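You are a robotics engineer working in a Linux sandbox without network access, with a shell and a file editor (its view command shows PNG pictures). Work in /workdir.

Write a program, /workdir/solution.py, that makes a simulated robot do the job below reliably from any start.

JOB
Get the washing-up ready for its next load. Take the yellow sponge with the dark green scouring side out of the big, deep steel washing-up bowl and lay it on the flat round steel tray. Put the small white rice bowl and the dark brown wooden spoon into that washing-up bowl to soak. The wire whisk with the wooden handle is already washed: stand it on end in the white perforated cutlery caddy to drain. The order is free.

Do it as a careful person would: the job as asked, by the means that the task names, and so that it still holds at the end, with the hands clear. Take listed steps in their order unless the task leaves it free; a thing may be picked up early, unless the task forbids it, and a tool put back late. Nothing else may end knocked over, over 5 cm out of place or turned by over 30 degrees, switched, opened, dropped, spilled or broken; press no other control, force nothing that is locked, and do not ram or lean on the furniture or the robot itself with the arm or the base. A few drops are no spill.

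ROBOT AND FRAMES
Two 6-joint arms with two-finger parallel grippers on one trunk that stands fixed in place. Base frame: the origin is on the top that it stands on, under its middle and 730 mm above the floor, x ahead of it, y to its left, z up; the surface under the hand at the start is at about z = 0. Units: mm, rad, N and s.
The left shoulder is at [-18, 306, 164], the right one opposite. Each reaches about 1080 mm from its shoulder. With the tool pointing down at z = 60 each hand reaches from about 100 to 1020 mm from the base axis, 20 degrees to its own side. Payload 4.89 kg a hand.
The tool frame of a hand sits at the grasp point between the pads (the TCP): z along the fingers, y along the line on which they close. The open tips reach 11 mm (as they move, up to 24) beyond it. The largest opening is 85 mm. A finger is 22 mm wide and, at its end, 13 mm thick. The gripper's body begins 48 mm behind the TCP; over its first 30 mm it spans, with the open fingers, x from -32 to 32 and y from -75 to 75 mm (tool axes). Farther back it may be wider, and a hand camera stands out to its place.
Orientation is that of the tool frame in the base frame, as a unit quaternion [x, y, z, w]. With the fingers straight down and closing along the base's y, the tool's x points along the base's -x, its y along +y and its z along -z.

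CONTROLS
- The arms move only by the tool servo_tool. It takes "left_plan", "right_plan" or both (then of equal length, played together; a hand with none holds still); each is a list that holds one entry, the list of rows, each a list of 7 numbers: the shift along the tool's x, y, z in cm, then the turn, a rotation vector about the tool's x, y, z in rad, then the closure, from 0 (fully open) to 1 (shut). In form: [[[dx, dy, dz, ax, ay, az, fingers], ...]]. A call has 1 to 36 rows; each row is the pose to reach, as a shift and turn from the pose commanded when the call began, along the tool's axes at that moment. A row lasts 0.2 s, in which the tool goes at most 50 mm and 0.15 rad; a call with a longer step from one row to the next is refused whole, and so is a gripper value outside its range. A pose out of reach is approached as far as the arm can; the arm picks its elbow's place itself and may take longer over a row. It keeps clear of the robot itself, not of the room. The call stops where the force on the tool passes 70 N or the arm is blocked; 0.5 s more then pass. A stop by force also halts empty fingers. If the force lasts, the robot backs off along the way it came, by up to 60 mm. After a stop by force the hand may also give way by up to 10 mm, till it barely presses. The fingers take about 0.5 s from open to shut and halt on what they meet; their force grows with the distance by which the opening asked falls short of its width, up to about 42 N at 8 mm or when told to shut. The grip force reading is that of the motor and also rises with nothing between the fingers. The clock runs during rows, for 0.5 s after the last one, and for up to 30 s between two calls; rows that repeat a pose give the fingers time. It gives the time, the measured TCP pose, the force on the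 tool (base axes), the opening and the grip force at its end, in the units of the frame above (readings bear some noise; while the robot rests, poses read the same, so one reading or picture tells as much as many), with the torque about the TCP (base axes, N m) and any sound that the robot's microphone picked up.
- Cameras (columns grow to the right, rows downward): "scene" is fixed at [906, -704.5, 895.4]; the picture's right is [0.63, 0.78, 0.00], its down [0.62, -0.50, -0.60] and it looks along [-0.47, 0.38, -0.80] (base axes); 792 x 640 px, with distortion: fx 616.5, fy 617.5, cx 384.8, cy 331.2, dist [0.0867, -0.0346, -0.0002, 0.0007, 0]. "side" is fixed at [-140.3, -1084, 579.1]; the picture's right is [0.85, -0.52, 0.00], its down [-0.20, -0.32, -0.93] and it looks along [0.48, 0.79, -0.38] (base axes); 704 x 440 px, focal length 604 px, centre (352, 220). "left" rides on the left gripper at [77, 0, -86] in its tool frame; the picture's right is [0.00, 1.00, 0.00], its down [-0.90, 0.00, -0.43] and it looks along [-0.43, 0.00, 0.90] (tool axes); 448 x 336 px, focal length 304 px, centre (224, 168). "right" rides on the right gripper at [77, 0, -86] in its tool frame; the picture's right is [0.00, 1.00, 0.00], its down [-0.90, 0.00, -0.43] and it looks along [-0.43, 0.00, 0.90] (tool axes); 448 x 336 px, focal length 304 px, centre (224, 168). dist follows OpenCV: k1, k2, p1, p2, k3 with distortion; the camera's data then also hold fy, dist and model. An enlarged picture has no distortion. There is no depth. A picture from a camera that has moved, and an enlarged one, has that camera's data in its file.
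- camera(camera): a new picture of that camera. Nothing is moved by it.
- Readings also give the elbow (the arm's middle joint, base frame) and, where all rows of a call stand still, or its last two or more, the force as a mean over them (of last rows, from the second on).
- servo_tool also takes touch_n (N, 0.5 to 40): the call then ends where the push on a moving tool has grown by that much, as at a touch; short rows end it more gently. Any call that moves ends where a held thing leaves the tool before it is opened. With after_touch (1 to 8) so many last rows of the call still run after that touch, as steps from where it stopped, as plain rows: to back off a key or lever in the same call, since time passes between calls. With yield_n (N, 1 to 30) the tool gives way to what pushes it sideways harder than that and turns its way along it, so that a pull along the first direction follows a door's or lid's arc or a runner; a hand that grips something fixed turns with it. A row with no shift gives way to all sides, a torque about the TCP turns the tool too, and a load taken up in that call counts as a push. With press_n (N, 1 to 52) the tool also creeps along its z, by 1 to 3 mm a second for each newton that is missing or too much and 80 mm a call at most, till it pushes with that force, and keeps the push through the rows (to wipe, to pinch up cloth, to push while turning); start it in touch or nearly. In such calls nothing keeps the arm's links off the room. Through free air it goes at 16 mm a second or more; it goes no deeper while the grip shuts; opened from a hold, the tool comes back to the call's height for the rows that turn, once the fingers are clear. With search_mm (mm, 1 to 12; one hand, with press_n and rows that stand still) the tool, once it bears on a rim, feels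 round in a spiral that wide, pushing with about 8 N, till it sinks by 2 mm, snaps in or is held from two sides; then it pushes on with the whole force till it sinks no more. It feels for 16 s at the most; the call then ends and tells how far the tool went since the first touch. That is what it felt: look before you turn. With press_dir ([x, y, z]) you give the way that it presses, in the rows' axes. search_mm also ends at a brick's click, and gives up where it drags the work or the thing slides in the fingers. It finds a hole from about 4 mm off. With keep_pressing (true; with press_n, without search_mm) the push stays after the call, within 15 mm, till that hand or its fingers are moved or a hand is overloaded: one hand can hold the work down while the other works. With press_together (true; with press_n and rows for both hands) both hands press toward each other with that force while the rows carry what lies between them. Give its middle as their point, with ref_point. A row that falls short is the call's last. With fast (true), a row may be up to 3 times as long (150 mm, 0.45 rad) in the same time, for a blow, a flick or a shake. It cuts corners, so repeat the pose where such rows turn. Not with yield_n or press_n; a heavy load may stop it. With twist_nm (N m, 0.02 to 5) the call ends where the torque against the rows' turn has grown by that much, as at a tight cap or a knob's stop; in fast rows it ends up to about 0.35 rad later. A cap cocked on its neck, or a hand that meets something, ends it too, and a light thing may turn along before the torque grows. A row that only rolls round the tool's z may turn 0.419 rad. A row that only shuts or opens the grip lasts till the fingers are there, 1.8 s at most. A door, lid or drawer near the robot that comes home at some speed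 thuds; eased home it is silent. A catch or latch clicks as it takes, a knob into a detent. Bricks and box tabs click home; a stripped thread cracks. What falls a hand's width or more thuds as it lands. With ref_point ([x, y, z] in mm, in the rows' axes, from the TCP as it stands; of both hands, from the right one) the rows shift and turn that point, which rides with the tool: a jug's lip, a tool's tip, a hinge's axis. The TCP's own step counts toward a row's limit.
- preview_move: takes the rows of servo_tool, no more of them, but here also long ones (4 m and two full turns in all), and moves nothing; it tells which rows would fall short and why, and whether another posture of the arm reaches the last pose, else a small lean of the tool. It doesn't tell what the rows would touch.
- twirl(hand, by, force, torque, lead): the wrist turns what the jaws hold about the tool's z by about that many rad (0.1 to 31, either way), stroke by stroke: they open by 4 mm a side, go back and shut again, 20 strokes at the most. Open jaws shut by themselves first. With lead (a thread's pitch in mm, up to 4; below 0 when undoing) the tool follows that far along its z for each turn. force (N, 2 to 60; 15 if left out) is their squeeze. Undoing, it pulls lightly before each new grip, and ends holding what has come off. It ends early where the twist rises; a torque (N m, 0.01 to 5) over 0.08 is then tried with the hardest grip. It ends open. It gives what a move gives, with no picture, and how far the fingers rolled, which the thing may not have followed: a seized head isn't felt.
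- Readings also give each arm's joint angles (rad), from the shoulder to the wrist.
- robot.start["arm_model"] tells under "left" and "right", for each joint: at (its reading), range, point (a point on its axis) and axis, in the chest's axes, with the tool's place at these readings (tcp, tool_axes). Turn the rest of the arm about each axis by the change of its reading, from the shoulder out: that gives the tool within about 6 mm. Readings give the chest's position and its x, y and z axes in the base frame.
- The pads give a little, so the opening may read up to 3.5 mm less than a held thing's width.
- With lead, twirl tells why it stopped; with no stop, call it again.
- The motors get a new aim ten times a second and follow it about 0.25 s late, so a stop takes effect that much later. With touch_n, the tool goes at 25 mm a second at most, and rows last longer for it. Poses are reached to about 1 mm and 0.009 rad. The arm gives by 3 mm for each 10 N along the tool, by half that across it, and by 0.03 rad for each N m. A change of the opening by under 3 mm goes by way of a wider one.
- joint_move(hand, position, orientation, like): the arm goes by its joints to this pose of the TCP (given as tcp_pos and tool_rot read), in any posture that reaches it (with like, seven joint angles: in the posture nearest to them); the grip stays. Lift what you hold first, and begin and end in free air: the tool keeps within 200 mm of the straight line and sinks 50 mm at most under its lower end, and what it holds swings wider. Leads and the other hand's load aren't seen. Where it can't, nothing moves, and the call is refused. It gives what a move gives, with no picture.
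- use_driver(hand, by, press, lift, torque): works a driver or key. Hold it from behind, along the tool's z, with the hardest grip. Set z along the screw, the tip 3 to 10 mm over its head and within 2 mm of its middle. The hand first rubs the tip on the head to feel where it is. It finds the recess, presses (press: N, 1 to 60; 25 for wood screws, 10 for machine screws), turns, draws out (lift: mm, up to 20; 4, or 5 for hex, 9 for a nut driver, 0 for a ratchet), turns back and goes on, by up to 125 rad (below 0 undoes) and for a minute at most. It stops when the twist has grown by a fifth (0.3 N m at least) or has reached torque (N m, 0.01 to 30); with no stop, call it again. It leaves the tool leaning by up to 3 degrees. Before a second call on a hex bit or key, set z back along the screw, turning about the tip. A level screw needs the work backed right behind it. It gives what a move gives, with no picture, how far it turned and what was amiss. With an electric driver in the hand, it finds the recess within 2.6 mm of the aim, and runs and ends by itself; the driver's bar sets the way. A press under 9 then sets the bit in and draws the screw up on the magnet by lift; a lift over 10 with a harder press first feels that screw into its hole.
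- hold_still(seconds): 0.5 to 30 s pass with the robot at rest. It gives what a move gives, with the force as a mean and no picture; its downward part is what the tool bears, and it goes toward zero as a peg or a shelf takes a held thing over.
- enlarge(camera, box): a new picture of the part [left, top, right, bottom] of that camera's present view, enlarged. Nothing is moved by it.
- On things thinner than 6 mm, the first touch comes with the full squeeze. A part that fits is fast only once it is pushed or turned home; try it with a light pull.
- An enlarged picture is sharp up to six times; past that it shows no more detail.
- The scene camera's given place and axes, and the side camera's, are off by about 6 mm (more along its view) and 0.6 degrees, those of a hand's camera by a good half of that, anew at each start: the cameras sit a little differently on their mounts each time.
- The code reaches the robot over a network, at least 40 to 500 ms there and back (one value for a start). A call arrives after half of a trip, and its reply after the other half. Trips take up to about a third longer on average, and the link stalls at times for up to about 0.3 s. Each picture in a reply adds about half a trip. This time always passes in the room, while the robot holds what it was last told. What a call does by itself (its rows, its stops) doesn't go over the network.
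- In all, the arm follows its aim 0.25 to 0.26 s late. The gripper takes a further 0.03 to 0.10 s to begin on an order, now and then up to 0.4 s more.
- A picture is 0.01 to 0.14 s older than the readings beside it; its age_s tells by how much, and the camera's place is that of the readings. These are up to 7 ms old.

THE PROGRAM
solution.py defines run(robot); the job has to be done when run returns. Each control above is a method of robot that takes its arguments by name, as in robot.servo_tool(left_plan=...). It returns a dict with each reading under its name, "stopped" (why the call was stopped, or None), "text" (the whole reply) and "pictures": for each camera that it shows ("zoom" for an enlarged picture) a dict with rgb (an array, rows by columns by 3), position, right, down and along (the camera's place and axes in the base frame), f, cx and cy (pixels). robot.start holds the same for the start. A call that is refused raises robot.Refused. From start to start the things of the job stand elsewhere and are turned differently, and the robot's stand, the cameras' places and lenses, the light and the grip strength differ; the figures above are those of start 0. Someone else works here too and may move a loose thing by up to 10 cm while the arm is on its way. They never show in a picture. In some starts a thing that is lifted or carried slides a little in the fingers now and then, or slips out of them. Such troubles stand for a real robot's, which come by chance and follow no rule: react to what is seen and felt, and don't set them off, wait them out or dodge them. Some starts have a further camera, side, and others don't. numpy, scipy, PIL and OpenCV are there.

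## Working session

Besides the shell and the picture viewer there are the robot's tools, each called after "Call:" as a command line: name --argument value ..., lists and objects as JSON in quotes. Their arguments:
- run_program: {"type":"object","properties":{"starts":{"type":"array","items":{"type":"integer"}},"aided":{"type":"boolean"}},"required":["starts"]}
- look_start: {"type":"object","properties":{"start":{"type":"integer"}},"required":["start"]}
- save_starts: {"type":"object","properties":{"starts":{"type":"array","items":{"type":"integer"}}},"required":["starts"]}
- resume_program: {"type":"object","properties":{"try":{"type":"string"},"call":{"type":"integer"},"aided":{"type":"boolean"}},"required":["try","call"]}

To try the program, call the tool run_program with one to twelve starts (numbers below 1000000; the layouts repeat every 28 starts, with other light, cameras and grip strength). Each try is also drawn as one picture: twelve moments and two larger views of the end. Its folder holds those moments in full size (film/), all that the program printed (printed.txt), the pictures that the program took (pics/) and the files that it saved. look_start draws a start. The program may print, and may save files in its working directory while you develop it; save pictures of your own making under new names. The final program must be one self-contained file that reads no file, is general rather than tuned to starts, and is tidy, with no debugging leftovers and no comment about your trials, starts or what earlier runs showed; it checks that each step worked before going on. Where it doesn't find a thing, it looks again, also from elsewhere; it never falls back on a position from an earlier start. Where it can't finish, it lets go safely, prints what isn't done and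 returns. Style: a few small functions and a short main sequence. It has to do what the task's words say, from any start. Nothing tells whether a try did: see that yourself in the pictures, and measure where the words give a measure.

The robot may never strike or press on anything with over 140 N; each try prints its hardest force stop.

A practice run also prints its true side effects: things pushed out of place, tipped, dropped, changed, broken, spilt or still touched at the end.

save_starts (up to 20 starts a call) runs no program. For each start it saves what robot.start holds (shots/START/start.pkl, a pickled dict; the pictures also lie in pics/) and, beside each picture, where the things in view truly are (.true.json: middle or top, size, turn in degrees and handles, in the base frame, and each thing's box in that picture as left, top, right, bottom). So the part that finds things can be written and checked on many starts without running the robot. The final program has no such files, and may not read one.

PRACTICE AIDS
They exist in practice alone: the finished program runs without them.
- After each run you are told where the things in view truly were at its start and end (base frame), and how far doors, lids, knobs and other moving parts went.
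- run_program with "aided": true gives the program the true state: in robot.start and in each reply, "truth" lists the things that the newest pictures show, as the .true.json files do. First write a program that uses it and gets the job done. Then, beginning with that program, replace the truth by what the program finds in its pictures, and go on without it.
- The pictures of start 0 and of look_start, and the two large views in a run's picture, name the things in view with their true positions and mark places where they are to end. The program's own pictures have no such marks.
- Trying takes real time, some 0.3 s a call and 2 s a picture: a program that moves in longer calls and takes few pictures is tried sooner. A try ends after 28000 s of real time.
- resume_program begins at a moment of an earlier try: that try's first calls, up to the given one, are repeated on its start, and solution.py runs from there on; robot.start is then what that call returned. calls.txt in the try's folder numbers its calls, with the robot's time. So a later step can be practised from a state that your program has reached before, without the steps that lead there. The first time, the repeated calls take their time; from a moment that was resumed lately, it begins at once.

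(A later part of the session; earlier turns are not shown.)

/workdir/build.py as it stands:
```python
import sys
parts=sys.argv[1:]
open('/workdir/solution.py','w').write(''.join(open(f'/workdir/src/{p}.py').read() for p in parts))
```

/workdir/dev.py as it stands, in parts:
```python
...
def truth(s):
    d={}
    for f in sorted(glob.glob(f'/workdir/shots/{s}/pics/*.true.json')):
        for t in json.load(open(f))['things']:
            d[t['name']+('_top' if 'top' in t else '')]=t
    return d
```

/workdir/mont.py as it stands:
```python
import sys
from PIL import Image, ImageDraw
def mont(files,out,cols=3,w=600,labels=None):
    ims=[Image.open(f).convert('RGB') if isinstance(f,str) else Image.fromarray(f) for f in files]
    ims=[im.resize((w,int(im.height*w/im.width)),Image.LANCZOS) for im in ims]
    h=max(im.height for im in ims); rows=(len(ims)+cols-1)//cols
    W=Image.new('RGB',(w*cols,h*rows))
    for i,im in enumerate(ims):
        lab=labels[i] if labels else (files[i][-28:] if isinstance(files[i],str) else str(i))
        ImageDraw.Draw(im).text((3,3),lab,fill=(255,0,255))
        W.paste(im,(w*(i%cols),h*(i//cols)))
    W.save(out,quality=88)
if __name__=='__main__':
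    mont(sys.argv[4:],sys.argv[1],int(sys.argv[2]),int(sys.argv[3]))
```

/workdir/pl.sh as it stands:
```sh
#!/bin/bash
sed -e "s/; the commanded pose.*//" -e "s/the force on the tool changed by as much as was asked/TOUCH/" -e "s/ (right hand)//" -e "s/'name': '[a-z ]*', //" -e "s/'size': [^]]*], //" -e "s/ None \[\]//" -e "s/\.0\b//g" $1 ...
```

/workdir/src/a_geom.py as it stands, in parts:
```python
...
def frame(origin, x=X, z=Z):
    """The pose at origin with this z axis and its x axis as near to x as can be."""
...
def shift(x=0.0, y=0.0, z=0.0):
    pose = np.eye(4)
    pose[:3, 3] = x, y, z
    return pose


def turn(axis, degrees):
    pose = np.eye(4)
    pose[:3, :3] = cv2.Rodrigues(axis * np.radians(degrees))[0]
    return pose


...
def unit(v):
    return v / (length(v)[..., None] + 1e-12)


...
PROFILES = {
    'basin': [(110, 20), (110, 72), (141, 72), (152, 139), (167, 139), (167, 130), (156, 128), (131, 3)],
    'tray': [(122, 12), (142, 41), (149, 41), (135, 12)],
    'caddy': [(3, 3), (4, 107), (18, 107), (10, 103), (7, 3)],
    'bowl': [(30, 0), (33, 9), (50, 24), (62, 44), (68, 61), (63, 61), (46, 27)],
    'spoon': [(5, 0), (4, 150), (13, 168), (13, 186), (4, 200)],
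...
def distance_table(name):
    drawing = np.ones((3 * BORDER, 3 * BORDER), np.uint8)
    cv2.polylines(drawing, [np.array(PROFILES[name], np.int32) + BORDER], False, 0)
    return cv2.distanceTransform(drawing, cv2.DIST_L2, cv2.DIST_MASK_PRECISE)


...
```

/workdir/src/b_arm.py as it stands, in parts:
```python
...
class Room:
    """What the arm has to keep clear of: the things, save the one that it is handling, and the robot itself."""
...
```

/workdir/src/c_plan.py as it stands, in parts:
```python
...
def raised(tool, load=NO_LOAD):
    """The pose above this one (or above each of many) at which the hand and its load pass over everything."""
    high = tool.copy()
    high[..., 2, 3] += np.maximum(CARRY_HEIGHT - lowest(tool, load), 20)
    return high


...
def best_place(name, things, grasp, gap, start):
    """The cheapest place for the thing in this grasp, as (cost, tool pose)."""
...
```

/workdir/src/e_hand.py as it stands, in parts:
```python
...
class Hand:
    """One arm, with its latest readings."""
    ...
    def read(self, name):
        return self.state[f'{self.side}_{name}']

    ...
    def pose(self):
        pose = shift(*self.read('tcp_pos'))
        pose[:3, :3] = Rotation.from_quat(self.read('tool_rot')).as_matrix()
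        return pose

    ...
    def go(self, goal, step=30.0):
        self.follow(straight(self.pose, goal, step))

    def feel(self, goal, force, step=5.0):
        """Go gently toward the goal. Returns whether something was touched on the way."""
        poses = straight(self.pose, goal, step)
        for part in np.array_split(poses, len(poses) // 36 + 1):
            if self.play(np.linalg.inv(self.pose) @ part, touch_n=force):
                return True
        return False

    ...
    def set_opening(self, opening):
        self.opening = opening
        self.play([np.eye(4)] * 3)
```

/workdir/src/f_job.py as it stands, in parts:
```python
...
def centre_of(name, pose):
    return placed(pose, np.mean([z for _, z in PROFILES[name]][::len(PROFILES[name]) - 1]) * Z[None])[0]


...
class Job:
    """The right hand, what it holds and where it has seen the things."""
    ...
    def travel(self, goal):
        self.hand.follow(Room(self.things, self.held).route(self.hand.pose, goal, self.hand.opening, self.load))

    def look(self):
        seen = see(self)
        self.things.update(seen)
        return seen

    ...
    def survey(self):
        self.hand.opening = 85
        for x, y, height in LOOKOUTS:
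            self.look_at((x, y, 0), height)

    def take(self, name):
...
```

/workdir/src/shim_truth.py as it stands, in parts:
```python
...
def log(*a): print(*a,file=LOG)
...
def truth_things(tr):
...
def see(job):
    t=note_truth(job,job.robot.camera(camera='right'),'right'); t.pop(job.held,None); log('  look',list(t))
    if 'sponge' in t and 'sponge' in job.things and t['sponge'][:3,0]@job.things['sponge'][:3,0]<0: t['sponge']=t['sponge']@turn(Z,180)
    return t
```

```bash
cd /workdir; cat > ll.sh <<'EOF'
#!/bin/bash
sed -e "s/; the commanded pose.*//" -e "s/the force on the tool changed by.*/TOUCH/" -e "s/ (right hand)//" -e "s/\.0\b//g" -e "s/'touch_n': //" -e "s/  */ /g" $1/log.txt | cut -c1-${2:-200}
EOF
chmod +x ll.sh; ./ll.sh runs/009_start1 | grep -v "^ look"
```

```text
 3 11 [418.1, 329.3, 448.6] F [-0.2, 0.6, 0.2] gap 85.3 0.1 
 7.7 21 [590, -269, 489.8] F [-0.8, 0.4, -1.2] gap 85.2 0 
 11.1 12 [288.7, -300.6, 431.7] F [-0.5, 0.1, 0] gap 85.2 0.1 
 14.5 13 [95.7, -123.3, 385.3] F [0, 0.6, -0.9] gap 85.2 0.1 
===== sponge
 19.8 23 [646, -392.4, 249.2] F [0.1, -0.4, 0] gap 85.2 0 
 25.8 24 [642.1, -406.3, 240] F [0.5, 0.2, 0.1] gap 60.1 0 
 31 23 [646.2, -421.8, 242] F [0.1, -0.4, 0.5] gap 60.1 0.1 
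 36 22 {4} [645.6, -420.2, 132.4] F [-0.6, 0.3, -0.9] gap 60.1 0 
 38.9 11 {4} [644.1, -420.6, 80] F [0, 0.8, 0.4] gap 60.1 0.1 
 40.5 3 [644.1, -420.5, 80.2] F [-0.3, 0.3, 0.9] gap 14.6 8.4 
 HELD sponge centre in tool [ 1. 5. 40.]
 43.2 10 [643.8, -419.5, 240.2] F [-0.5, -0.5, -0.2] gap 14.6 8.8 
 HELD sponge centre in tool [ 0. 6. 40.]
 46.5 13 [557.6, -116.2, 302.1] F [0.1, 0.3, -0.6] gap 14.6 8.9 
 HELD sponge centre in tool [ 1. 6. 40.]
 50.2 15 [573.1, -101, 218.4] F [0, 0.4, -0.2] gap 14.6 8.6 
 HELD sponge centre in tool [ 1. 5. 40.]
 55.9 25 {4} [573, -100.5, 92.6] F [-0.2, -0.1, -0.6] gap 14.6 8.9 
 HELD sponge centre in tool [ 1. 4. 41.]
 60.1 18 {2.5} [571.6, -99, 58.7] F [-0.7, -0.1, 0.2] gap 14.6 8.4 
 61.7 3 [572.5, -98.9, 58.6] F [-1, -0.2, -0.5] gap 70.1 0 
 63.8 7 [533.6, -99.6, 90.2] F [-0.8, 0, -0.1] gap 70.1 0.1 
 65.8 7 [534.9, -101.1, 203.3] F [-0.8, 0.2, 0.9] gap 70.1 0 
 69 12 [572.9, -129.7, 300.9] F [0.2, -0.2, 0.4] gap 85 0.1 
 MOVED sponge [ 645. -421. 41.] -> {'centre': [570, -98, 40], 'corners': [[594, -154, 33], [585, -39, 19], [561, -41, 20], [569, -156, 61]], 'top_z': 76}
===== whisk
 71.7 10 [369.2, -158.2, 217] F [-0.2, -0.5, 0.2] gap 85 0.1 
 75 7 [380.4, -192.8, 190.2] F [-0.7, -0.1, 0.6] gap 34.3 0.1 
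 80.3 23 {4} [380.6, -193.5, 78.3] F [0.3, 0.9, 0.6] gap 34.3 0.1 
 82.9 10 {4} [378.4, -192.5, 29.7] F [0.9, -0.1, -0.4] gap 34.3 0.1 
 84.5 10 {3} [379.8, -193.4, 25.4] F [-0.8, -0.7, -0.5] gap 34.3 0.1 stopped in row 5: TOUCH
 85.9 3 [380.3, -193.5, 26.1] F [1.3, -0.3, 2.8] gap 17.7 29.5 
 HELD whisk centre in tool [43. 1. 51.] yaw 90 tilt 1 expected yaw 90 tilt 0 centre [43. 0. 49.]
 88.6 10 [380.4, -193.3, 188.8] F [0.5, 0.5, -0.3] gap 17.7 29.8 
 HELD whisk centre in tool [40. 2. 55.] yaw 90 tilt 4 expected yaw 90 tilt 0 centre [43. -0. 49.]
 91.9 13 [312.9, -489.2, 216.3] F [0.1, 0.5, -0.7] gap 17.7 29.9 
 HELD whisk centre in tool [39. 2. 57.] yaw 70 tilt 15 expected yaw 70 tilt 9 centre [43. 0. 49.]
 97 22 [358.3, -432.7, 315.9] F [0.7, -0.5, 0.3] gap 17.7 29.7 
 HELD whisk centre in tool [38. 2. 60.] yaw -121 tilt 99 expected yaw -157 tilt 82 centre [43. -0. 49.]
 103.1 27 {4} [353.4, -433.4, 183.3] F [0.6, 0, -0.7] gap 17.7 29.7 
 HELD whisk centre in tool [38. 2. 59.] yaw -121 tilt 99 expected yaw -158 tilt 82 centre [43. 0. 49.]
 107.1 18 {2.5} [354.8, -432.4, 154.6] F [0.4, 0.9, 0.7] gap 17.7 29.9 stopped in row 17: TOUCH
 108.6 3 [354.7, -432.3, 154.6] F [0, -0.8, -0.2] gap 34.4 0.1 
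 110.3 6 [350.5, -394.7, 178.7] F [0.4, 0.3, 0.3] gap 34.4 0 
 111.5 3 [352, -394.2, 202] F [0, -0.1, -0.3] gap 34.4 0 
 116.3 21 [316.2, -455.4, 216.4] F [0.6, 0.6, -0.1] gap 85.2 0 
 MOVED whisk [ 380. -129. 9.] -> {'centre': [338, -453, 80], 'yaw': -93, 'tilt': 121, 'foot_top_z': [-1, 161]}
===== spoon
 120.7 18 [272.7, -17.9, 209.8] F [-0.1, 0.4, 0.6] gap 85.2 0.1 
 124.7 8 [228.2, -67.8, 202] F [0, 0.2, 0.1] gap 28.3 0 
 130.3 25 {4} [228.9, -71.5, 77.4] F [0.5, -0.5, -0.1] gap 28.3 0 
 133 10 {4} [231.4, -67.6, 30.2] F [0.6, 0.3, 0.8] gap 28.3 0 
 135.5 10 {3} [228.8, -69.7, 23.9] F [0.5, -0.4, 1] gap 28.3 0 stopped in row 9: TOUCH
 136.8 3 [228.9, -69.6, 24.4] F [-1.2, -0.8, 2.7] gap 10.1 29.9 
 HELD spoon centre in tool [-36. 0. 20.] yaw -132 tilt 1 expected yaw -132 tilt 0 centre [-35. -0. 22.]
 139.5 10 [227.3, -70.5, 201.8] F [-0.3, -0.2, -0.8] gap 10.1 29.6 
 HELD spoon centre in tool [-36. 0. 21.] yaw -132 tilt 1 expected yaw -132 tilt 0 centre [-35. -0. 22.]
 144.2 20 [627.4, -408.8, 334] F [-0.4, 0.7, -0.3] gap 10.1 29.5 
 HELD spoon centre in tool [-38. -1. 25.] yaw 170 tilt 29 expected yaw 170 tilt 26 centre [-35. -0. 22.]
 146 7 [595.7, -393.6, 258.7] F [0.2, 0.6, 0.7] gap 0.2 22.5 stopped in row 5: the held thing left the tool; the comma ['heard: thud']
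RETRY the arm did not arrive (stopped in row 5: the held thing left the tool
 HELD spoon centre in tool [-96. 46. 234.] yaw 165 tilt 176 expected yaw 176 tilt 17 centre [-35. 0. 22.]
 147.5 3 [595.6, -393.4, 259.6] F [0.2, -0.3, -0.5] gap 35.7 0.1 
 148.7 3 [595.5, -393.2, 279.7] F [-0.1, -0.1, -0.9] gap 35.7 0.1 
 152.5 14 [610.4, -332, 487.5] F [0.1, -0.5, -0.2] gap 85.1 0.1 
 MOVED spoon [253. -43. 4.] -> {'centre': [622, -348, 7], 'yaw': 165, 'tilt': 179, 'foot_top_z': [2, 12]}
 155.6 12 [328.6, -341.7, 428.5] F [0.4, 0.2, 0.4] gap 85.1 0.1 
 158.9 13 [157.9, -117.1, 392.7] F [0.2, 0.4, 0.5] gap 85.1 0 
===== bowl
 161.4 9 [161.8, -217.5, 222.8] F [0.3, -0.4, 0.4] gap 85.1 0.1 
 167.7 18 [180.8, -198.2, 220.6] F [0, -0.2, -0.5] gap 35.4 0.1 
 172.8 22 {4} [186.5, -200.6, 113.3] F [-0.4, 0.2, -0.2] gap 35.4 0.1 
 175.7 11 {4} [184.1, -199.8, 58.5] F [-0.1, -0.2, -0.2] gap 35.4 0 
 177.2 3 [183.9, -200.2, 60.6] F [-0.2, -1.4, 6.5] gap 8.9 29.6 
 HELD bowl centre in tool [ 0. -55. 41.] yaw -178 tilt 1 expected yaw 11 tilt 89 centre [ -0. -54. 56.]
 180 10 [179, -201.5, 218.8] F [-0.7, -0.1, -1.1] gap 6.6 30.1 
 HELD bowl centre in tool [ 0. -51. 50.] yaw -179 tilt 10 expected yaw 78 tilt 90 centre [ -0. -54. 56.]
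 184.3 18 [584.5, -438.5, 341.2] F [0.2, -1.1, -1.7] gap 6.6 29.9 
 HELD bowl centre in tool [ 1. -52. 50.] yaw 125 tilt 31 expected yaw -132 tilt 63 centre [ 0. -54. 56.]
 187.3 10 [632.8, -397.1, 221.2] F [1.5, 0.4, -1.9] gap 6.6 29.3 
 HELD bowl centre in tool [ 0. -52. 50.] yaw 161 tilt 10 expected yaw -130 tilt 89 centre [ 0. -54. 56.]
 193.2 26 {4} [633.6, -395.2, 90.3] F [0, 0.1, -1.7] gap 6.6 29.6 
 HELD bowl centre in tool [ -0. -52. 49.] yaw 161 tilt 10 expected yaw 89 tilt 90 centre [ 0. -54. 56.]
 195.6 18 {2.5} [633.6, -396.8, 78.6] F [0.9, 0, -2.3] gap 6.6 29.5 stopped in row 8: TOUCH
 197 3 [633.6, -396.8, 78.6] F [0.1, 0, 0.9] gap 36.2 0.1 
 198 2 [633.6, -396.8, 78.6] F [0, -0.3, 0.3] gap 36.2 0 
 199.9 7 [632.9, -396.6, 191.4] F [-0.6, -0.8, -0.7] gap 36.2 0 
 202.9 10 [584.6, -438.5, 344] F [0.8, 0.1, -0.2] gap 84.7 0.1 
 MOVED bowl [ 130. -232. 31.] -> {'centre': [580, -406, 35], 'yaw': 161, 'tilt': 0, 'foot_top_z': [4, 65]}
 205.5 9 [589.9, -328.8, 490.6] F [0.2, -0.2, -0.1] gap 84.7 0 
 209.4 16 [327.4, -345, 427.6] F [0.6, -0.5, -0.2] gap 84.7 0.1 
 212.7 13 [158.6, -114.6, 385.1] F [0.3, -0.5, 0] gap 84.7 0 
```

```bash
cd /workdir && ./ll.sh runs/009_start2 | grep -v "^ look" | grep -E "HELD|MOVED|====|RETRY|stopped|heard| 3 \["; python3 mont.py /tmp/m.jpg 4 448 $(ls runs/009_start1/pics/*_right.png | sed -n '8,13p;18,23p')
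```

```text
===== sponge
 45.6 3 [646.8, -421.2, 80] F [0, 0, 0.8] gap 14.7 7.9 
 HELD sponge centre in tool [-2. 4. 40.]
 HELD sponge centre in tool [-2. 5. 40.]
 HELD sponge centre in tool [-3. 4. 40.]
 HELD sponge centre in tool [-2. 3. 40.]
 HELD sponge centre in tool [-2. 4. 40.]
 69.4 3 [573.2, -96.5, 55.7] F [-0.5, -0.4, -0.7] gap 70.8 0 
 MOVED sponge [ 645. -421. 41.] -> {'centre': [584, -101, 24], 'corners': [[633, -55, 42], [566, -37, 42], [535, -147, 42], [603, -164, 42]], 'top_z': 43}
===== whisk
 94.6 11 {3} [371.2, -127.8, 25.6] F [0.4, -0.4, 0.9] gap 34.1 0.1 stopped in row 7: TOUCH
 96.1 3 [371, -127.9, 26.4] F [-0.3, -1.2, 2.5] gap 17.5 20.1 
 HELD whisk centre in tool [47. 2. 43.] yaw 96 tilt 1 expected yaw 95 tilt 0 centre [48. 0. 41.]
 HELD whisk centre in tool [47. 1. 45.] yaw 95 tilt 3 expected yaw 95 tilt 0 centre [48. 0. 41.]
 HELD whisk centre in tool [44. 2. 48.] yaw 70 tilt 5 expected yaw 70 tilt 0 centre [48. 0. 41.]
 HELD whisk centre in tool [45. 2. 48.] yaw 153 tilt 88 expected yaw 124 tilt 82 centre [48. -0. 41.]
 HELD whisk centre in tool [46. 1. 48.] yaw 148 tilt 88 expected yaw 122 tilt 82 centre [48. -0. 41.]
 118.7 20 {2.5} [377.5, -351, 157.3] F [0.2, -0.1, 0.4] gap 17.5 19.4 stopped in row 17: TOUCH
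 120.2 3 [376.9, -351.3, 157.1] F [-0.5, 0.3, 0.3] gap 33.5 0.2 
 123.5 3 [367.4, -315.5, 201] F [0.3, -0.1, 0] gap 33.5 0 
 MOVED whisk [366. -67. 9.] -> {'centre': [373, -351, 77], 'yaw': 124, 'tilt': 54, 'foot_top_z': [-1, 154]}
===== spoon
 145.6 10 {3} [300.2, -144.3, 27.9] F [0.2, -0.4, 0.5] gap 28.4 0.2 stopped in row 4: TOUCH
 147.1 3 [300, -144.2, 28.8] F [-0.9, -0.2, 2.8] gap 0.1 15.2 
RETRY missed the spoon
 MOVED spoon [ 300. -130. 4.] -> {'centre': [290, -208, 3], 'yaw': -90, 'tilt': 0, 'foot_top_z': [0, 7]}
 149.2 3 [300, -144.1, 27.8] F [0.5, -0.3, -0.6] gap 35.7 0.1 
===== spoon
 189.1 11 {3} [288.4, -203.1, 23.8] F [-0.3, 0.5, 0.8] gap 27.9 0 stopped in row 9: TOUCH
 190.7 3 [288.1, -203.1, 24.6] F [-0.9, -0.6, 3.9] gap 9.8 19.8 
 HELD spoon centre in tool [-5. -0. 21.] yaw -89 tilt 0 expected yaw -89 tilt 0 centre [-5. -0. 22.]
 HELD spoon centre in tool [-5. 0. 21.] yaw -89 tilt 0 expected yaw -89 tilt 0 centre [-5. 0. 22.]
 HELD spoon centre in tool [-5. -0. 24.] yaw -150 tilt 28 expected yaw -150 tilt 26 centre [-5. -0. 22.]
 HELD spoon centre in tool [-5. 0. 23.] yaw -150 tilt 26 expected yaw -150 tilt 24 centre [-5. -0. 22.]
 HELD spoon centre in tool [-5. 0. 24.] yaw -150 tilt 26 expected yaw -150 tilt 24 centre [-5. -0. 22.]
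 211.1 18 {2.5} [577.9, -386.5, 70.1] F [1.1, -0.6, 0.7] gap 0.3 15.4 stopped in row 15: the held thing left the tool; the comm 
 212.7 3 [577.9, -386.5, 70] F [0.3, 0.1, -0.2] gap 28 0 
 MOVED spoon [ 290. -208. 3.] -> {'centre': [583, -368, 8], 'yaw': -142, 'tilt': 0, 'foot_top_z': [4, 11]}
===== bowl
 244.9 3 [131.2, -188.6, 60.6] F [0, -0.9, 3.7] gap 9.1 19.8 
 HELD bowl centre in tool [ 0. -56. 41.] yaw -72 tilt 1 expected yaw 79 tilt 89 centre [ 0. -54. 56.]
 HELD bowl centre in tool [ 1. -51. 50.] yaw -72 tilt 10 expected yaw -90 tilt 90 centre [ -0. -54. 56.]
 HELD bowl centre in tool [ -1. -53. 50.] yaw -159 tilt 29 expected yaw -133 tilt 63 centre [ -0. -54. 56.]
 HELD bowl centre in tool [ -0. -52. 52.] yaw -57 tilt 9 expected yaw -59 tilt 90 centre [ -0. -54. 56.]
 HELD bowl centre in tool [ -1. -53. 52.] yaw -57 tilt 9 expected yaw -59 tilt 90 centre [ -0. -54. 56.]
 267.4 18 {2.5} [618.5, -366.2, 79.3] F [0.5, -0.2, -0.2] gap 4.9 18.1 stopped in row 9: TOUCH
 268.9 3 [617.5, -366.2, 78.8] F [0.7, 1, -0.1] gap 36 0 
 MOVED bowl [ 100. -242. 31.] -> {'centre': [611, -422, 35], 'yaw': -56, 'tilt': 0, 'foot_top_z': [4, 65]}
```

View /tmp/m.jpg

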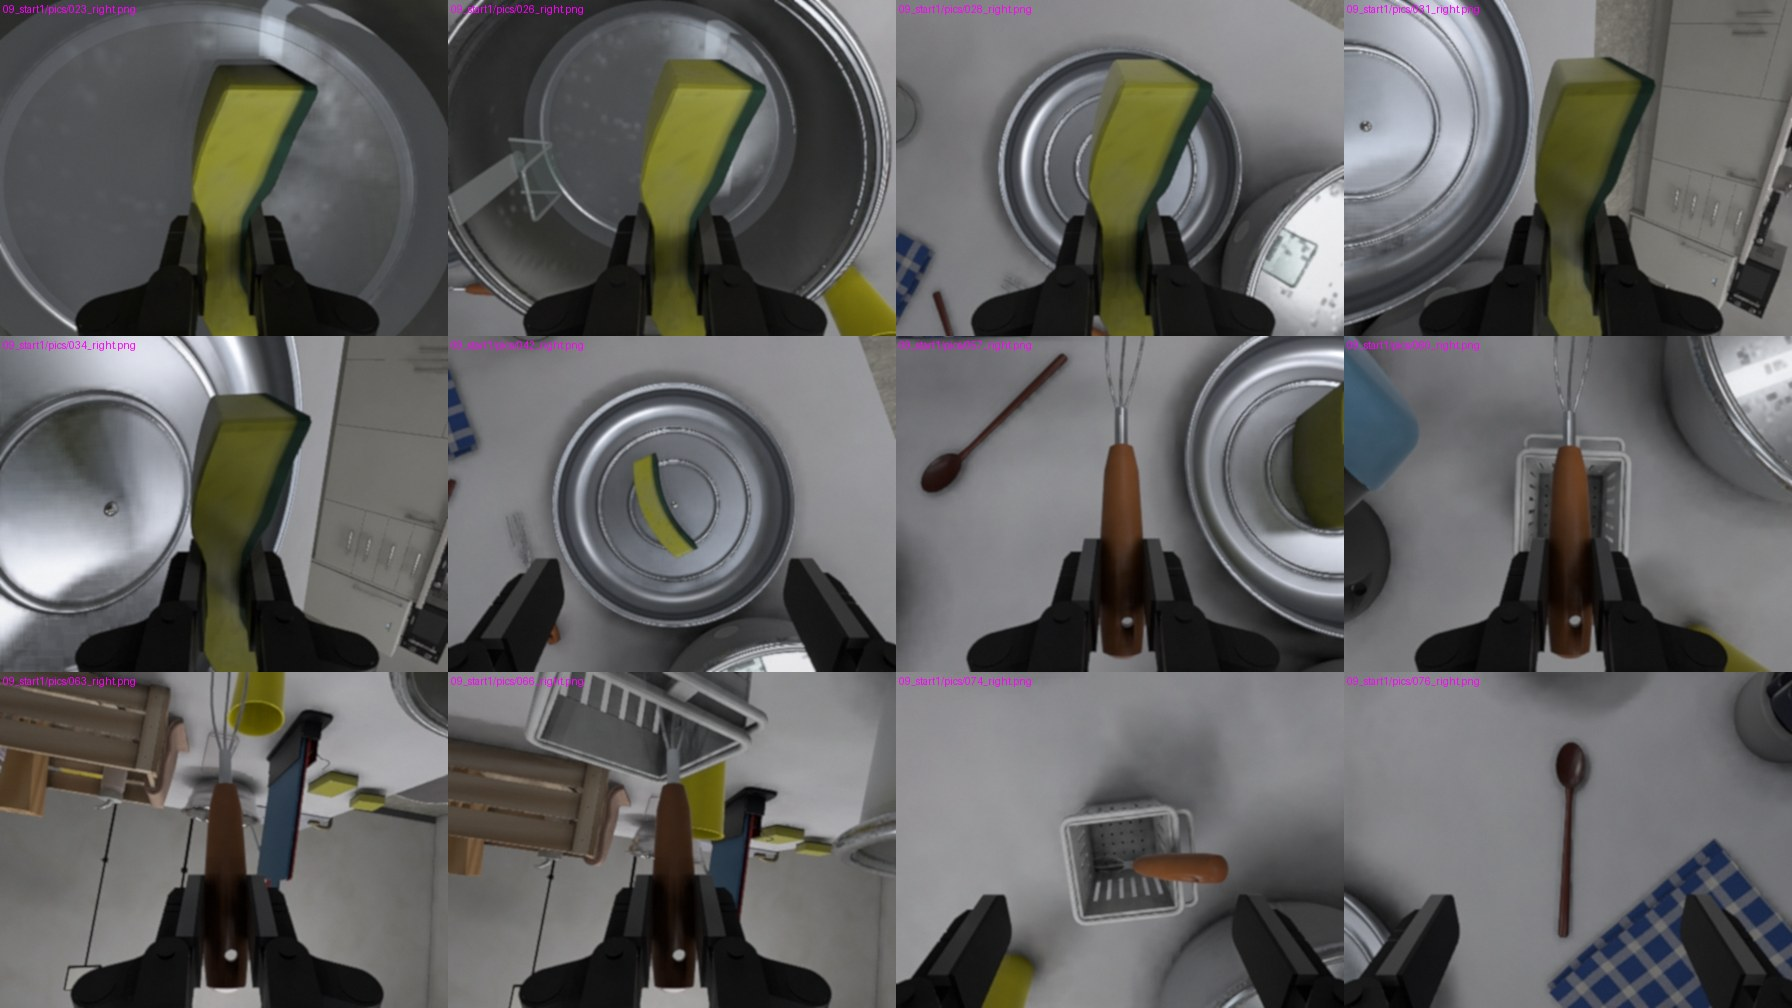

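```bash
cd /workdir && ./ll.sh runs/009_start2 | sed -n '/===== spoon/,/RETRY/p' | head -20
cat > src/exp.py <<'EOF'

def run(robot):
    start=int(re.search(r'start(\d+)',os.getcwd()).group(1)) if 'start' in os.getcwd() else 0
    Hand(robot,'left').go(frame((420,330,450),-X,-Z),40)
    job=Job(robot); hand=job.hand
    job.things=truth_things(robot.start['truth'])[0]
    job.survey(); job.take('whisk')
    variant={10:('y',14,8),11:('y',4,12),19:('y',20,5),22:('x',18,9)}[start]
    way,foot,lean=variant; log('VARIANT',variant)
    def true_grasp():
        d=truth_things(robot.camera(camera='right')['truth'])[1]; T=hand.pose
        c=(np.array(d['wire egg whisk']['centre'])-T[:3,3])@T[:3,:3]
        G=np.linalg.inv(g0); c0=centre_of('whisk',G); piv=np.array([0,0,14.])
        a=np.degrees(np.arctan2(*(c-piv)[[0,2]])-np.arctan2(*(c0-piv)[[0,2]])); log('droop',a)
        job.grasp=np.linalg.inv(shift(*piv)@turn(Y,a)@shift(*-piv)@G)
    g0=job.grasp
    global resting_places
    def resting_places(name,things):
        for yaw in (45,135,225,315):
            for spin in ((90,270) if way=='y' else (0,180)):
                yield shift(z=2)@things['caddy']@turn(Z,yaw)@shift(x=foot)@turn(Y,lean)@turn(Z,spin)@shift(z=178)@turn(Y,180),0
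    real=dict(job.things); job.things['caddy']=real['caddy']
    PROFILES['caddy']=[(9,3),(10,107),(18,107)]; distance_table.cache_clear()
    cost,place=best_place('whisk',job.things,job.grasp,job.gap,hand.pose); log('cost',cost)
    goal=place@np.linalg.inv(job.grasp)
    job.travel(raised(place,job.load)); true_grasp(); place=goal@job.grasp
    hand.go(raised(place,job.load)); hand.feel(shift(z=15)@place,4); hand.feel(shift(z=-6)@place,2,1.5); job.look()
    toward=unit(-goal[:3,2]*(1,1,0))
    if way=='y':
        hand.set_opening(22); job.look()
        hand.feel(shift(*12*toward)@hand.pose,3,1); job.look()
    hand.set_opening(40); job.held=None; job.look()
    hand.go(hand.pose@shift(z=-45),8); hand.go(raised(hand.pose),20)
    for k in range(3):
        d=truth_things(robot.camera(camera='scene')['truth'])[1]; log('END',d.get('wire egg whisk'),d.get('cutlery caddy_top')); robot.hold_still(seconds=10)
EOF
python3 build.py a_geom b_arm c_plan e_hand f_job shim_truth exp
```

```text
===== spoon
 130.5 8 [309.5, -163.6, 215.4] F [0.4, 0, 0.7] gap 84.9 0 
 look ['basin', 'tray', 'caddy', 'bowl', 'spoon', 'whisk', 'sponge']
 135.1 9 [301.2, -143, 198.5] F [-0.4, -0.7, -1.3] gap 27.8 0 
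 look ['basin', 'tray', 'caddy', 'bowl', 'spoon', 'whisk', 'sponge']
 141 24 {4} [298.5, -146.2, 79.8] F [0.3, -0.6, -0.2] gap 27.8 0.2 
 look ['basin', 'tray', 'caddy', 'bowl', 'spoon', 'whisk', 'sponge']
 144 10 {4} [299.7, -143.8, 29.7] F [-0.4, 0.3, 0.1] gap 27.8 0.1 
 145.6 10 {3} [300.2, -144.3, 27.9] F [0.2, -0.4, 0.5] gap 28.4 0.2 stopped in row 4: TOUCH
 147.1 3 [300, -144.2, 28.8] F [-0.9, -0.2, 2.8] gap 0.1 15.2 
RETRY missed the spoon
===== spoon
 170.7 11 [318.5, -200.2, 212.7] F [0.3, 0.7, -0.2] gap 85.2 0 
 look ['basin', 'tray', 'caddy', 'bowl', 'spoon', 'whisk', 'sponge']
 177.4 20 [289.1, -204, 200.8] F [0.1, -0.5, -1] gap 27.9 0.1 
 look ['basin', 'tray', 'caddy', 'bowl', 'spoon', 'whisk', 'sponge']
 183.4 25 {4} [289.4, -203.7, 80.4] F [-0.5, -0.7, 0.3] gap 27.9 0 
 look ['basin', 'tray', 'caddy', 'bowl', 'spoon', 'whisk', 'sponge']
 186.5 10 {4} [287.2, -201.7, 31] F [-0.3, 0.2, 0.3] gap 27.9 0 
 189.1 11 {3} [288.4, -203.1, 23.8] F [-0.3, 0.5, 0.8] gap 27.9 0 stopped in row 9: TOUCH
```

Call:
run_program --starts '[10,11,19,22]' --aided true

```text
start 10: the program ran to its end; ended at 100 s after 40 calls; force stops 0; side effects: none; picture: runs/010_start10/film.png
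truly, at the start (base frame, mm): scouring sponge middle [645.0, -421.0, 41.0]; round steel tray top [585.0, -100.0, 3.0], turned -90.0 degrees; rice bowl middle [227.0, -324.0, 31.0], turned -178.0 degrees; steel washing bowl top [595.0, -427.0, 3.0], turned -90.0 degrees; wooden eating spoon middle [300.0, -130.0, 4.0], turned -90.0 degrees; wire egg whisk middle [395.0, -368.0, 9.0], turned -85.0 degrees; cutlery caddy top [308.0, -476.0, 2.0], turned 111.0 degrees; chopping board middle [516.0, -893.0, 160.0], turned 0.0 degrees; chopping board middle [525.0, -893.0, 160.0], turned 0.0 degrees; plastic cup middle [400.0, -650.0, 56.0], turned -90.0 degrees; round steel tray middle [585.0, -100.0, 20.0], turned -90.0 degrees; cutlery caddy middle [306.0, -471.0, 54.0], turned 110.0 degrees
truly, at the end (base frame, mm): scouring sponge middle [645.0, -421.0, 41.0]; round steel tray top [585.0, -100.0, 3.0], turned -90.0 degrees; rice bowl middle [227.0, -324.0, 31.0], turned -178.0 degrees; steel washing bowl top [595.0, -427.0, 3.0], turned -90.0 degrees; wooden eating spoon middle [300.0, -130.0, 4.0], turned -90.0 degrees; wire egg whisk middle [292.0, -467.0, 82.0], turned 6.0 degrees; cutlery caddy top [308.0, -476.0, 2.0], turned 111.0 degrees; cutlery caddy middle [306.0, -471.0, 54.0], turned 110.0 degrees; plastic cup middle [400.0, -650.0, 56.0], turned -90.0 degrees; steel washing bowl middle [595.0, -407.0, 69.0], turned -90.0 degrees; olive oil bottle middle [595.0, 355.0, 144.0], turned 90.0 degrees; measuring jug middle [500.0, 220.0, 73.0], turned 60.0 degrees

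start 11: the program ran to its end; ended at 111 s after 40 calls; force stops 0; side effects: none; picture: runs/010_start11/film.png
truly, at the start (base frame, mm): scouring sponge middle [595.0, -471.0, 41.0]; round steel tray top [535.0, -150.0, 3.0], turned -90.0 degrees; rice bowl middle [72.0, -158.0, 31.0], turned -113.0 degrees; steel washing bowl top [545.0, -477.0, 3.0], turned -90.0 degrees; wooden eating spoon middle [250.0, -180.0, 4.0], turned -90.0 degrees; wire egg whisk middle [298.0, -187.0, 9.0], turned -91.0 degrees; cutlery caddy top [299.0, -445.0, 2.0], turned 11.0 degrees; measuring jug middle [450.0, 170.0, 73.0], turned 60.0 degrees; round steel tray middle [535.0, -150.0, 20.0], turned -90.0 degrees; lid middle [545.0, 305.0, 282.0], turned 90.0 degrees; plastic cup middle [350.0, -700.0, 56.0], turned -90.0 degrees; steel washing bowl middle [545.0, -457.0, 69.0], turned -90.0 degrees
truly, at the end (base frame, mm): scouring sponge middle [595.0, -471.0, 41.0]; round steel tray top [535.0, -150.0, 3.0], turned -90.0 degrees; rice bowl middle [72.0, -158.0, 31.0], turned -113.0 degrees; wooden eating spoon middle [250.0, -180.0, 4.0], turned -90.0 degrees; wire egg whisk middle [279.0, -429.0, 84.0], turned -24.0 degrees; cutlery caddy top [299.0, -445.0, 2.0], turned 11.0 degrees; cutlery caddy middle [304.0, -444.0, 54.0], turned 10.0 degrees; lid middle [545.0, 305.0, 282.0], turned 90.0 degrees; steel washing bowl middle [545.0, -457.0, 69.0], turned -90.0 degrees; olive oil bottle middle [545.0, 305.0, 144.0], turned 90.0 degrees; plastic cup middle [350.0, -700.0, 56.0], turned -90.0 degrees; round steel tray middle [535.0, -150.0, 20.0], turned -90.0 degrees; measuring jug middle [450.0, 170.0, 73.0], turned 60.0 degrees

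start 19: the program ran to its end; ended at 111 s after 40 calls; force stops 0; side effects: none; picture: runs/010_start19/film.png
truly, at the start (base frame, mm): scouring sponge middle [645.0, -421.0, 41.0]; round steel tray top [585.0, -100.0, 3.0], turned -90.0 degrees; rice bowl middle [11.0, -211.0, 31.0], turned -62.0 degrees; steel washing bowl top [595.0, -427.0, 3.0], turned -90.0 degrees; wooden eating spoon middle [297.0, -94.0, 4.0], turned 92.0 degrees; wire egg whisk middle [356.0, -135.0, 9.0], turned -83.0 degrees; cutlery caddy top [282.0, -409.0, 2.0], turned 163.0 degrees; round steel tray middle [585.0, -100.0, 20.0], turned -90.0 degrees; plastic cup middle [400.0, -650.0, 56.0], turned -90.0 degrees; cutlery caddy middle [277.0, -408.0, 54.0], turned 162.0 degrees; steel washing bowl middle [595.0, -407.0, 69.0], turned -90.0 degrees; measuring jug middle [500.0, 220.0, 73.0], turned 60.0 degrees; lid middle [595.0, 355.0, 282.0], turned 90.0 degrees
truly, at the end (base frame, mm): scouring sponge middle [645.0, -421.0, 41.0]; round steel tray top [585.0, -100.0, 3.0], turned -90.0 degrees; rice bowl middle [11.0, -211.0, 31.0], turned -62.0 degrees; steel washing bowl top [595.0, -427.0, 3.0], turned -90.0 degrees; wooden eating spoon middle [297.0, -94.0, 4.0], turned 92.0 degrees; wire egg whisk middle [286.0, -422.0, 77.0], turned 120.0 degrees; cutlery caddy top [282.0, -411.0, 2.0], turned 162.0 degrees; cutlery caddy middle [277.0, -410.0, 54.0], turned 161.0 degrees; lid middle [595.0, 355.0, 282.0], turned 90.0 degrees; steel washing bowl middle [595.0, -407.0, 69.0], turned -90.0 degrees; plastic cup middle [400.0, -650.0, 56.0], turned -90.0 degrees; olive oil bottle middle [595.0, 355.0, 144.0], turned 90.0 degrees; measuring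 jug middle [500.0, 220.0, 73.0], turned 60.0 degrees; round steel tray middle [585.0, -100.0, 20.0], turned -90.0 degrees

start 22: the program ran to its end; ended at 103 s after 36 calls; force stops 0; side effects: none; picture: runs/010_start22/film.png
truly, at the start (base frame, mm): scouring sponge middle [645.0, -421.0, 41.0]; round steel tray top [585.0, -100.0, 3.0], turned -90.0 degrees; rice bowl middle [-5.0, -169.0, 31.0], turned 127.0 degrees; steel washing bowl top [595.0, -427.0, 3.0], turned -90.0 degrees; wooden eating spoon middle [229.0, -296.0, 4.0], turned -85.0 degrees; wire egg whisk middle [375.0, -120.0, 9.0], turned -71.0 degrees; cutlery caddy top [359.0, -324.0, 2.0], turned 122.0 degrees; lid middle [595.0, 355.0, 282.0], turned 90.0 degrees; cutlery caddy middle [356.0, -320.0, 54.0], turned 121.0 degrees; measuring jug middle [500.0, 220.0, 73.0], turned 60.0 degrees; plastic cup middle [400.0, -650.0, 56.0], turned -90.0 degrees; round steel tray middle [585.0, -100.0, 20.0], turned -90.0 degrees; steel washing bowl middle [595.0, -407.0, 69.0], turned -90.0 degrees
truly, at the end (base frame, mm): scouring sponge middle [645.0, -421.0, 41.0]; round steel tray top [585.0, -100.0, 3.0], turned -90.0 degrees; rice bowl middle [-5.0, -169.0, 31.0], turned 127.0 degrees; wooden eating spoon middle [229.0, -296.0, 4.0], turned -85.0 degrees; wire egg whisk middle [356.0, -337.0, 76.0], turned 79.0 degrees; cutlery caddy top [359.0, -324.0, 2.0], turned 122.0 degrees; cutlery caddy middle [356.0, -320.0, 54.0], turned 121.0 degrees; lid middle [595.0, 355.0, 282.0], turned 90.0 degrees; steel washing bowl middle [595.0, -407.0, 69.0], turned -90.0 degrees; plastic cup middle [400.0, -650.0, 56.0], turned -90.0 degrees; round steel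 tray middle [585.0, -100.0, 20.0], turned -90.0 degrees; olive oil bottle middle [595.0, 355.0, 144.0], turned 90.0 degrees; measuring jug middle [500.0, 220.0, 73.0], turned 60.0 degrees
```

```bash
cd /workdir; for s in 10 11 19 22; do ./ll.sh runs/010_start$s | sed -n '/VARIANT/,$p' | grep -v "^ look" | sed -e "s/'name': '[a-z ]*', //g" -e "s/'size': [^]]*], //g" -e "s/, 'box.*//" -e "s/expected.*//"| cut -c1-130; done
```

```text
VARIANT ('y', 14, 8)
cost 20.970845695982355
 42.1 20 [347.1, -380.7, 289.5] F [-0.1, -0.5, -0.8] gap 17.8 29.1 
 46.6 19 [279.6, -447.3, 330.8] F [-0.3, 0, 0.8] gap 17.8 29.1 
droop -1.3805532304751371
 47.8 2 [281.1, -446.2, 331.1] F [0.8, 0.4, -1.4] gap 17.8 28.3 
 54.5 30 {4} [279.5, -446.5, 181.5] F [0.3, 0.1, -0.7] gap 17.8 28.9 
 57.2 15 {2} [280, -446.7, 168.8] F [-1, 0.4, 0.2] gap 17.8 28.5 stopped in row 10: TOUCH
 HELD whisk centre in tool [53. 1. 59.] yaw -20 tilt 89 
 58.7 3 [280, -446.7, 168.7] F [-0.1, -0.5, -0.3] gap 22.4 0 
 HELD whisk centre in tool [51. -0. 63.] yaw 0 tilt 85 
 62 12 {3} [268.8, -441.6, 169] F [0, 0, -0.8] gap 22.4 0 
 HELD whisk centre in tool [65. 20. 65.] yaw 6 tilt 72 
 63.9 3 [268.9, -441.6, 169] F [-0.1, -0.5, 0.4] gap 40.5 0.1 
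 MOVED whisk [ 395. -368. 9.] -> {'centre': [292, -467, 82], 'yaw': 6, 'tilt': 72, 'foot_top_z': [-3, 168]}
 66.1 7 [279.8, -407.5, 195.3] F [-0.1, -0.2, -1] gap 40.5 0.1 
 67.4 3 [279.8, -407.6, 215.6] F [-0.4, 0, 0.5] gap 40.5 0 
END {'centre': [292, -467, 82], 'yaw': 6, 'tilt': 72, 'foot_top_z': [-3, 168]} {'top': [308, -476, 2], 'yaw'
END {'centre': [292, -467, 82], 'yaw': 6, 'tilt': 72, 'foot_top_z': [-3, 168]} {'top': [308, -476, 2], 'yaw'
END {'centre': [292, -467, 82], 'yaw': 6, 'tilt': 72, 'foot_top_z': [-3, 168]} {'top': [308, -476, 2], 'yaw'
VARIANT ('y', 4, 12)
cost 18.124893902613586
 47.1 20 [326.3, -286.9, 287.1] F [0, 0.4, -0.5] gap 17.5 38.8 
 51.9 19 [279.7, -410.5, 315.6] F [0, 0.2, 0.8] gap 17.5 38.5 
droop -1.7229570316078386
 53.7 2 [277.3, -412.7, 316.1] F [0.2, 0.5, 0.3] gap 17.5 39 
 60.6 30 {4} [277, -411.3, 167.1] F [0.5, 0.2, 0.4] gap 17.5 38.8 
 64 15 {2} [276.6, -411.9, 153.7] F [0, 0.2, 0.4] gap 17.5 38.7 stopped in row 12: TOUCH
 HELD whisk centre in tool [42. 1. 51.] yaw -26 tilt 88 
 66.2 3 [276.5, -411.9, 153.6] F [-0.5, -0.7, -0.2] gap 22.4 0.1 
 HELD whisk centre in tool [41. -0. 52.] yaw -22 tilt 87 
 70.1 12 {3} [266.4, -404.7, 152.9] F [0.6, -0.4, 0.7] gap 22.4 0 
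 HELD whisk centre in tool [48. 11. 55.] yaw -19 tilt 83 
 72.3 3 [266.4, -404.8, 152.9] F [-0.7, 0, -0.6] gap 40.2 0 
 MOVED whisk [ 298. -187. 9.] -> {'centre': [279, -429, 84], 'yaw': -24, 'tilt': 86, 'foot_top_z': [-2, 170]}
 75.1 7 [281.6, -373.6, 179.7] F [-0.3, 0.7, 0] gap 40.2 0 
 76.6 3 [280.8, -372.8, 198.8] F [0.2, -0.1, 0.2] gap 40.2 0.1 
END {'centre': [279, -429, 84], 'yaw': -24, 'tilt': 86, 'foot_top_z': [-2, 170]} {'top': [299, -445, 2], 'ya
END {'centre': [279, -429, 84], 'yaw': -24, 'tilt': 86, 'foot_top_z': [-2, 170]} {'top': [299, -445, 2], 'ya
END {'centre': [279, -429, 84], 'yaw': -24, 'tilt': 86, 'foot_top_z': [-2, 170]} {'top': [299, -445, 2], 'ya
VARIANT ('y', 20, 5)
cost 24.21338029715851
 46.9 15 [356.3, -238.3, 278.7] F [0.2, 0.3, 0] gap 17.8 20.8 
 50.8 15 [303.6, -379.3, 317.4] F [0.2, 0.1, -1.1] gap 17.8 20.6 
droop -1.2910743676285856
 52.7 2 [303.5, -379.3, 320] F [0.2, -0.2, -0.5] gap 17.8 20.4 
 59.8 31 {4} [304.7, -380.2, 169.6] F [0.1, -0.4, -0.6] gap 17.8 20.8 
 63 15 {2} [304.7, -379.5, 155.9] F [0.5, 0.8, 1] gap 17.8 20.9 stopped in row 12: TOUCH
 HELD whisk centre in tool [42. 2. 50.] yaw -169 tilt 88 
 65.3 3 [304.7, -379.5, 155.9] F [-0.4, 0.4, -0.5] gap 21.7 0 
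 HELD whisk centre in tool [ 49. -29. 72.] yaw 120 tilt 65 
 69.2 12 {3} [315.2, -374.1, 155.6] F [-0.3, 0.9, 0.3] gap 21.7 0 
 HELD whisk centre in tool [ 50. -41. 72.] yaw 120 tilt 65 
 71.5 3 [315.1, -374.2, 155.6] F [0.2, -0.9, 0.8] gap 39.5 0.1 
 MOVED whisk [ 356. -135. 9.] -> {'centre': [286, -422, 77], 'yaw': 120, 'tilt': 65, 'foot_top_z': [-3, 157]}
 74.4 7 [299.6, -342.2, 181.9] F [0.2, 0.1, 0.5] gap 39.5 0.1 
 76 3 [300.3, -342.8, 203] F [-1.2, 0, -0.3] gap 39.5 0 
END {'centre': [286, -422, 77], 'yaw': 120, 'tilt': 65, 'foot_top_z': [-3, 157]} {'top': [282, -411, 2], 'ya
END {'centre': [286, -422, 77], 'yaw': 120, 'tilt': 65, 'foot_top_z': [-3, 157]} {'top': [282, -411, 2], 'ya
END {'centre': [286, -422, 77], 'yaw': 120, 'tilt': 65, 'foot_top_z': [-3, 157]} {'top': [282, -411, 2], 'ya
VARIANT ('x', 18, 9)
cost 35.81896427180957
 45.8 19 [384.6, -215.8, 264.1] F [-0.6, -0.3, -0.9] gap 17.7 34.7 
 50.3 18 [353.1, -350.1, 318.8] F [0.4, -0.9, -0.7] gap 17.7 35.1 
droop -1.5004079649877475
 52 2 [353.3, -350.1, 320.6] F [-1, 0.2, -0.3] gap 17.7 35.1 
 59.1 31 {4} [352.7, -349.2, 171] F [0.3, -0.2, -0.4] gap 17.7 34.6 
 62.2 15 {2} [354.1, -350, 156.9] F [0, -0.2, 1.1] gap 17.7 34.8 stopped in row 11: TOUCH
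 HELD whisk centre in tool [42. 2. 51.] yaw 79 tilt 80 
 64.3 3 [354, -349.9, 156.8] F [0.2, -0.7, 0.4] gap 40.3 0 
 MOVED whisk [ 375. -120. 9.] -> {'centre': [356, -337, 76], 'yaw': 79, 'tilt': 55, 'foot_top_z': [-2, 155]}
 67.1 7 [360, -319, 188.6] F [-0.4, 0.1, 0.5] gap 40.3 0.1 
 68.5 3 [360, -321, 208.9] F [0.3, -0.3, -0.7] gap 40.3 0 
END {'centre': [356, -337, 76], 'yaw': 79, 'tilt': 55, 'foot_top_z': [-2, 155]} {'top': [359, -324, 2], 'yaw
END {'centre': [356, -337, 76], 'yaw': 79, 'tilt': 55, 'foot_top_z': [-2, 155]} {'top': [359, -324, 2], 'yaw
END {'centre': [356, -337, 76], 'yaw': 79, 'tilt': 55, 'foot_top_z': [-2, 155]} {'top': [359, -324, 2], 'yaw
```

```bash
cd /workdir && python3 - <<'EOF'
p='/workdir/src/exp.py'; t=open(p).read()
t=t.replace("{10:('y',14,8),11:('y',4,12),19:('y',20,5),22:('x',18,9)}","{10:('x',26,10),11:('x',31,7),19:('y',26,10),22:('y',31,7)}")
t=t.replace("PROFILES['caddy']=[(9,3),(10,107),(18,107)]","PROFILES['caddy']=[(19,3),(20,107)]")
a=t.index("    hand.go(raised(place,job.load)); hand.feel"); b=t.index("    hand.set_opening(40)")
t=t[:a]+"""    toward=unit(-goal[:3,2]*(1,1,0)); inner=shift(*(-(foot-4)*toward))@place
    hand.go(raised(inner,job.load)); hand.feel(shift(z=10)@inner,4); hand.feel(shift(z=10)@place,4,2); hand.feel(shift(z=-6)@place,1.5,1); job.look()
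"""+t[b:]
t=t.replace("range(3)","range(2)")
open(p,'w').write(t)
EOF
python3 build.py a_geom b_arm c_plan e_hand f_job shim_truth exp
```

```text
(no output)
```

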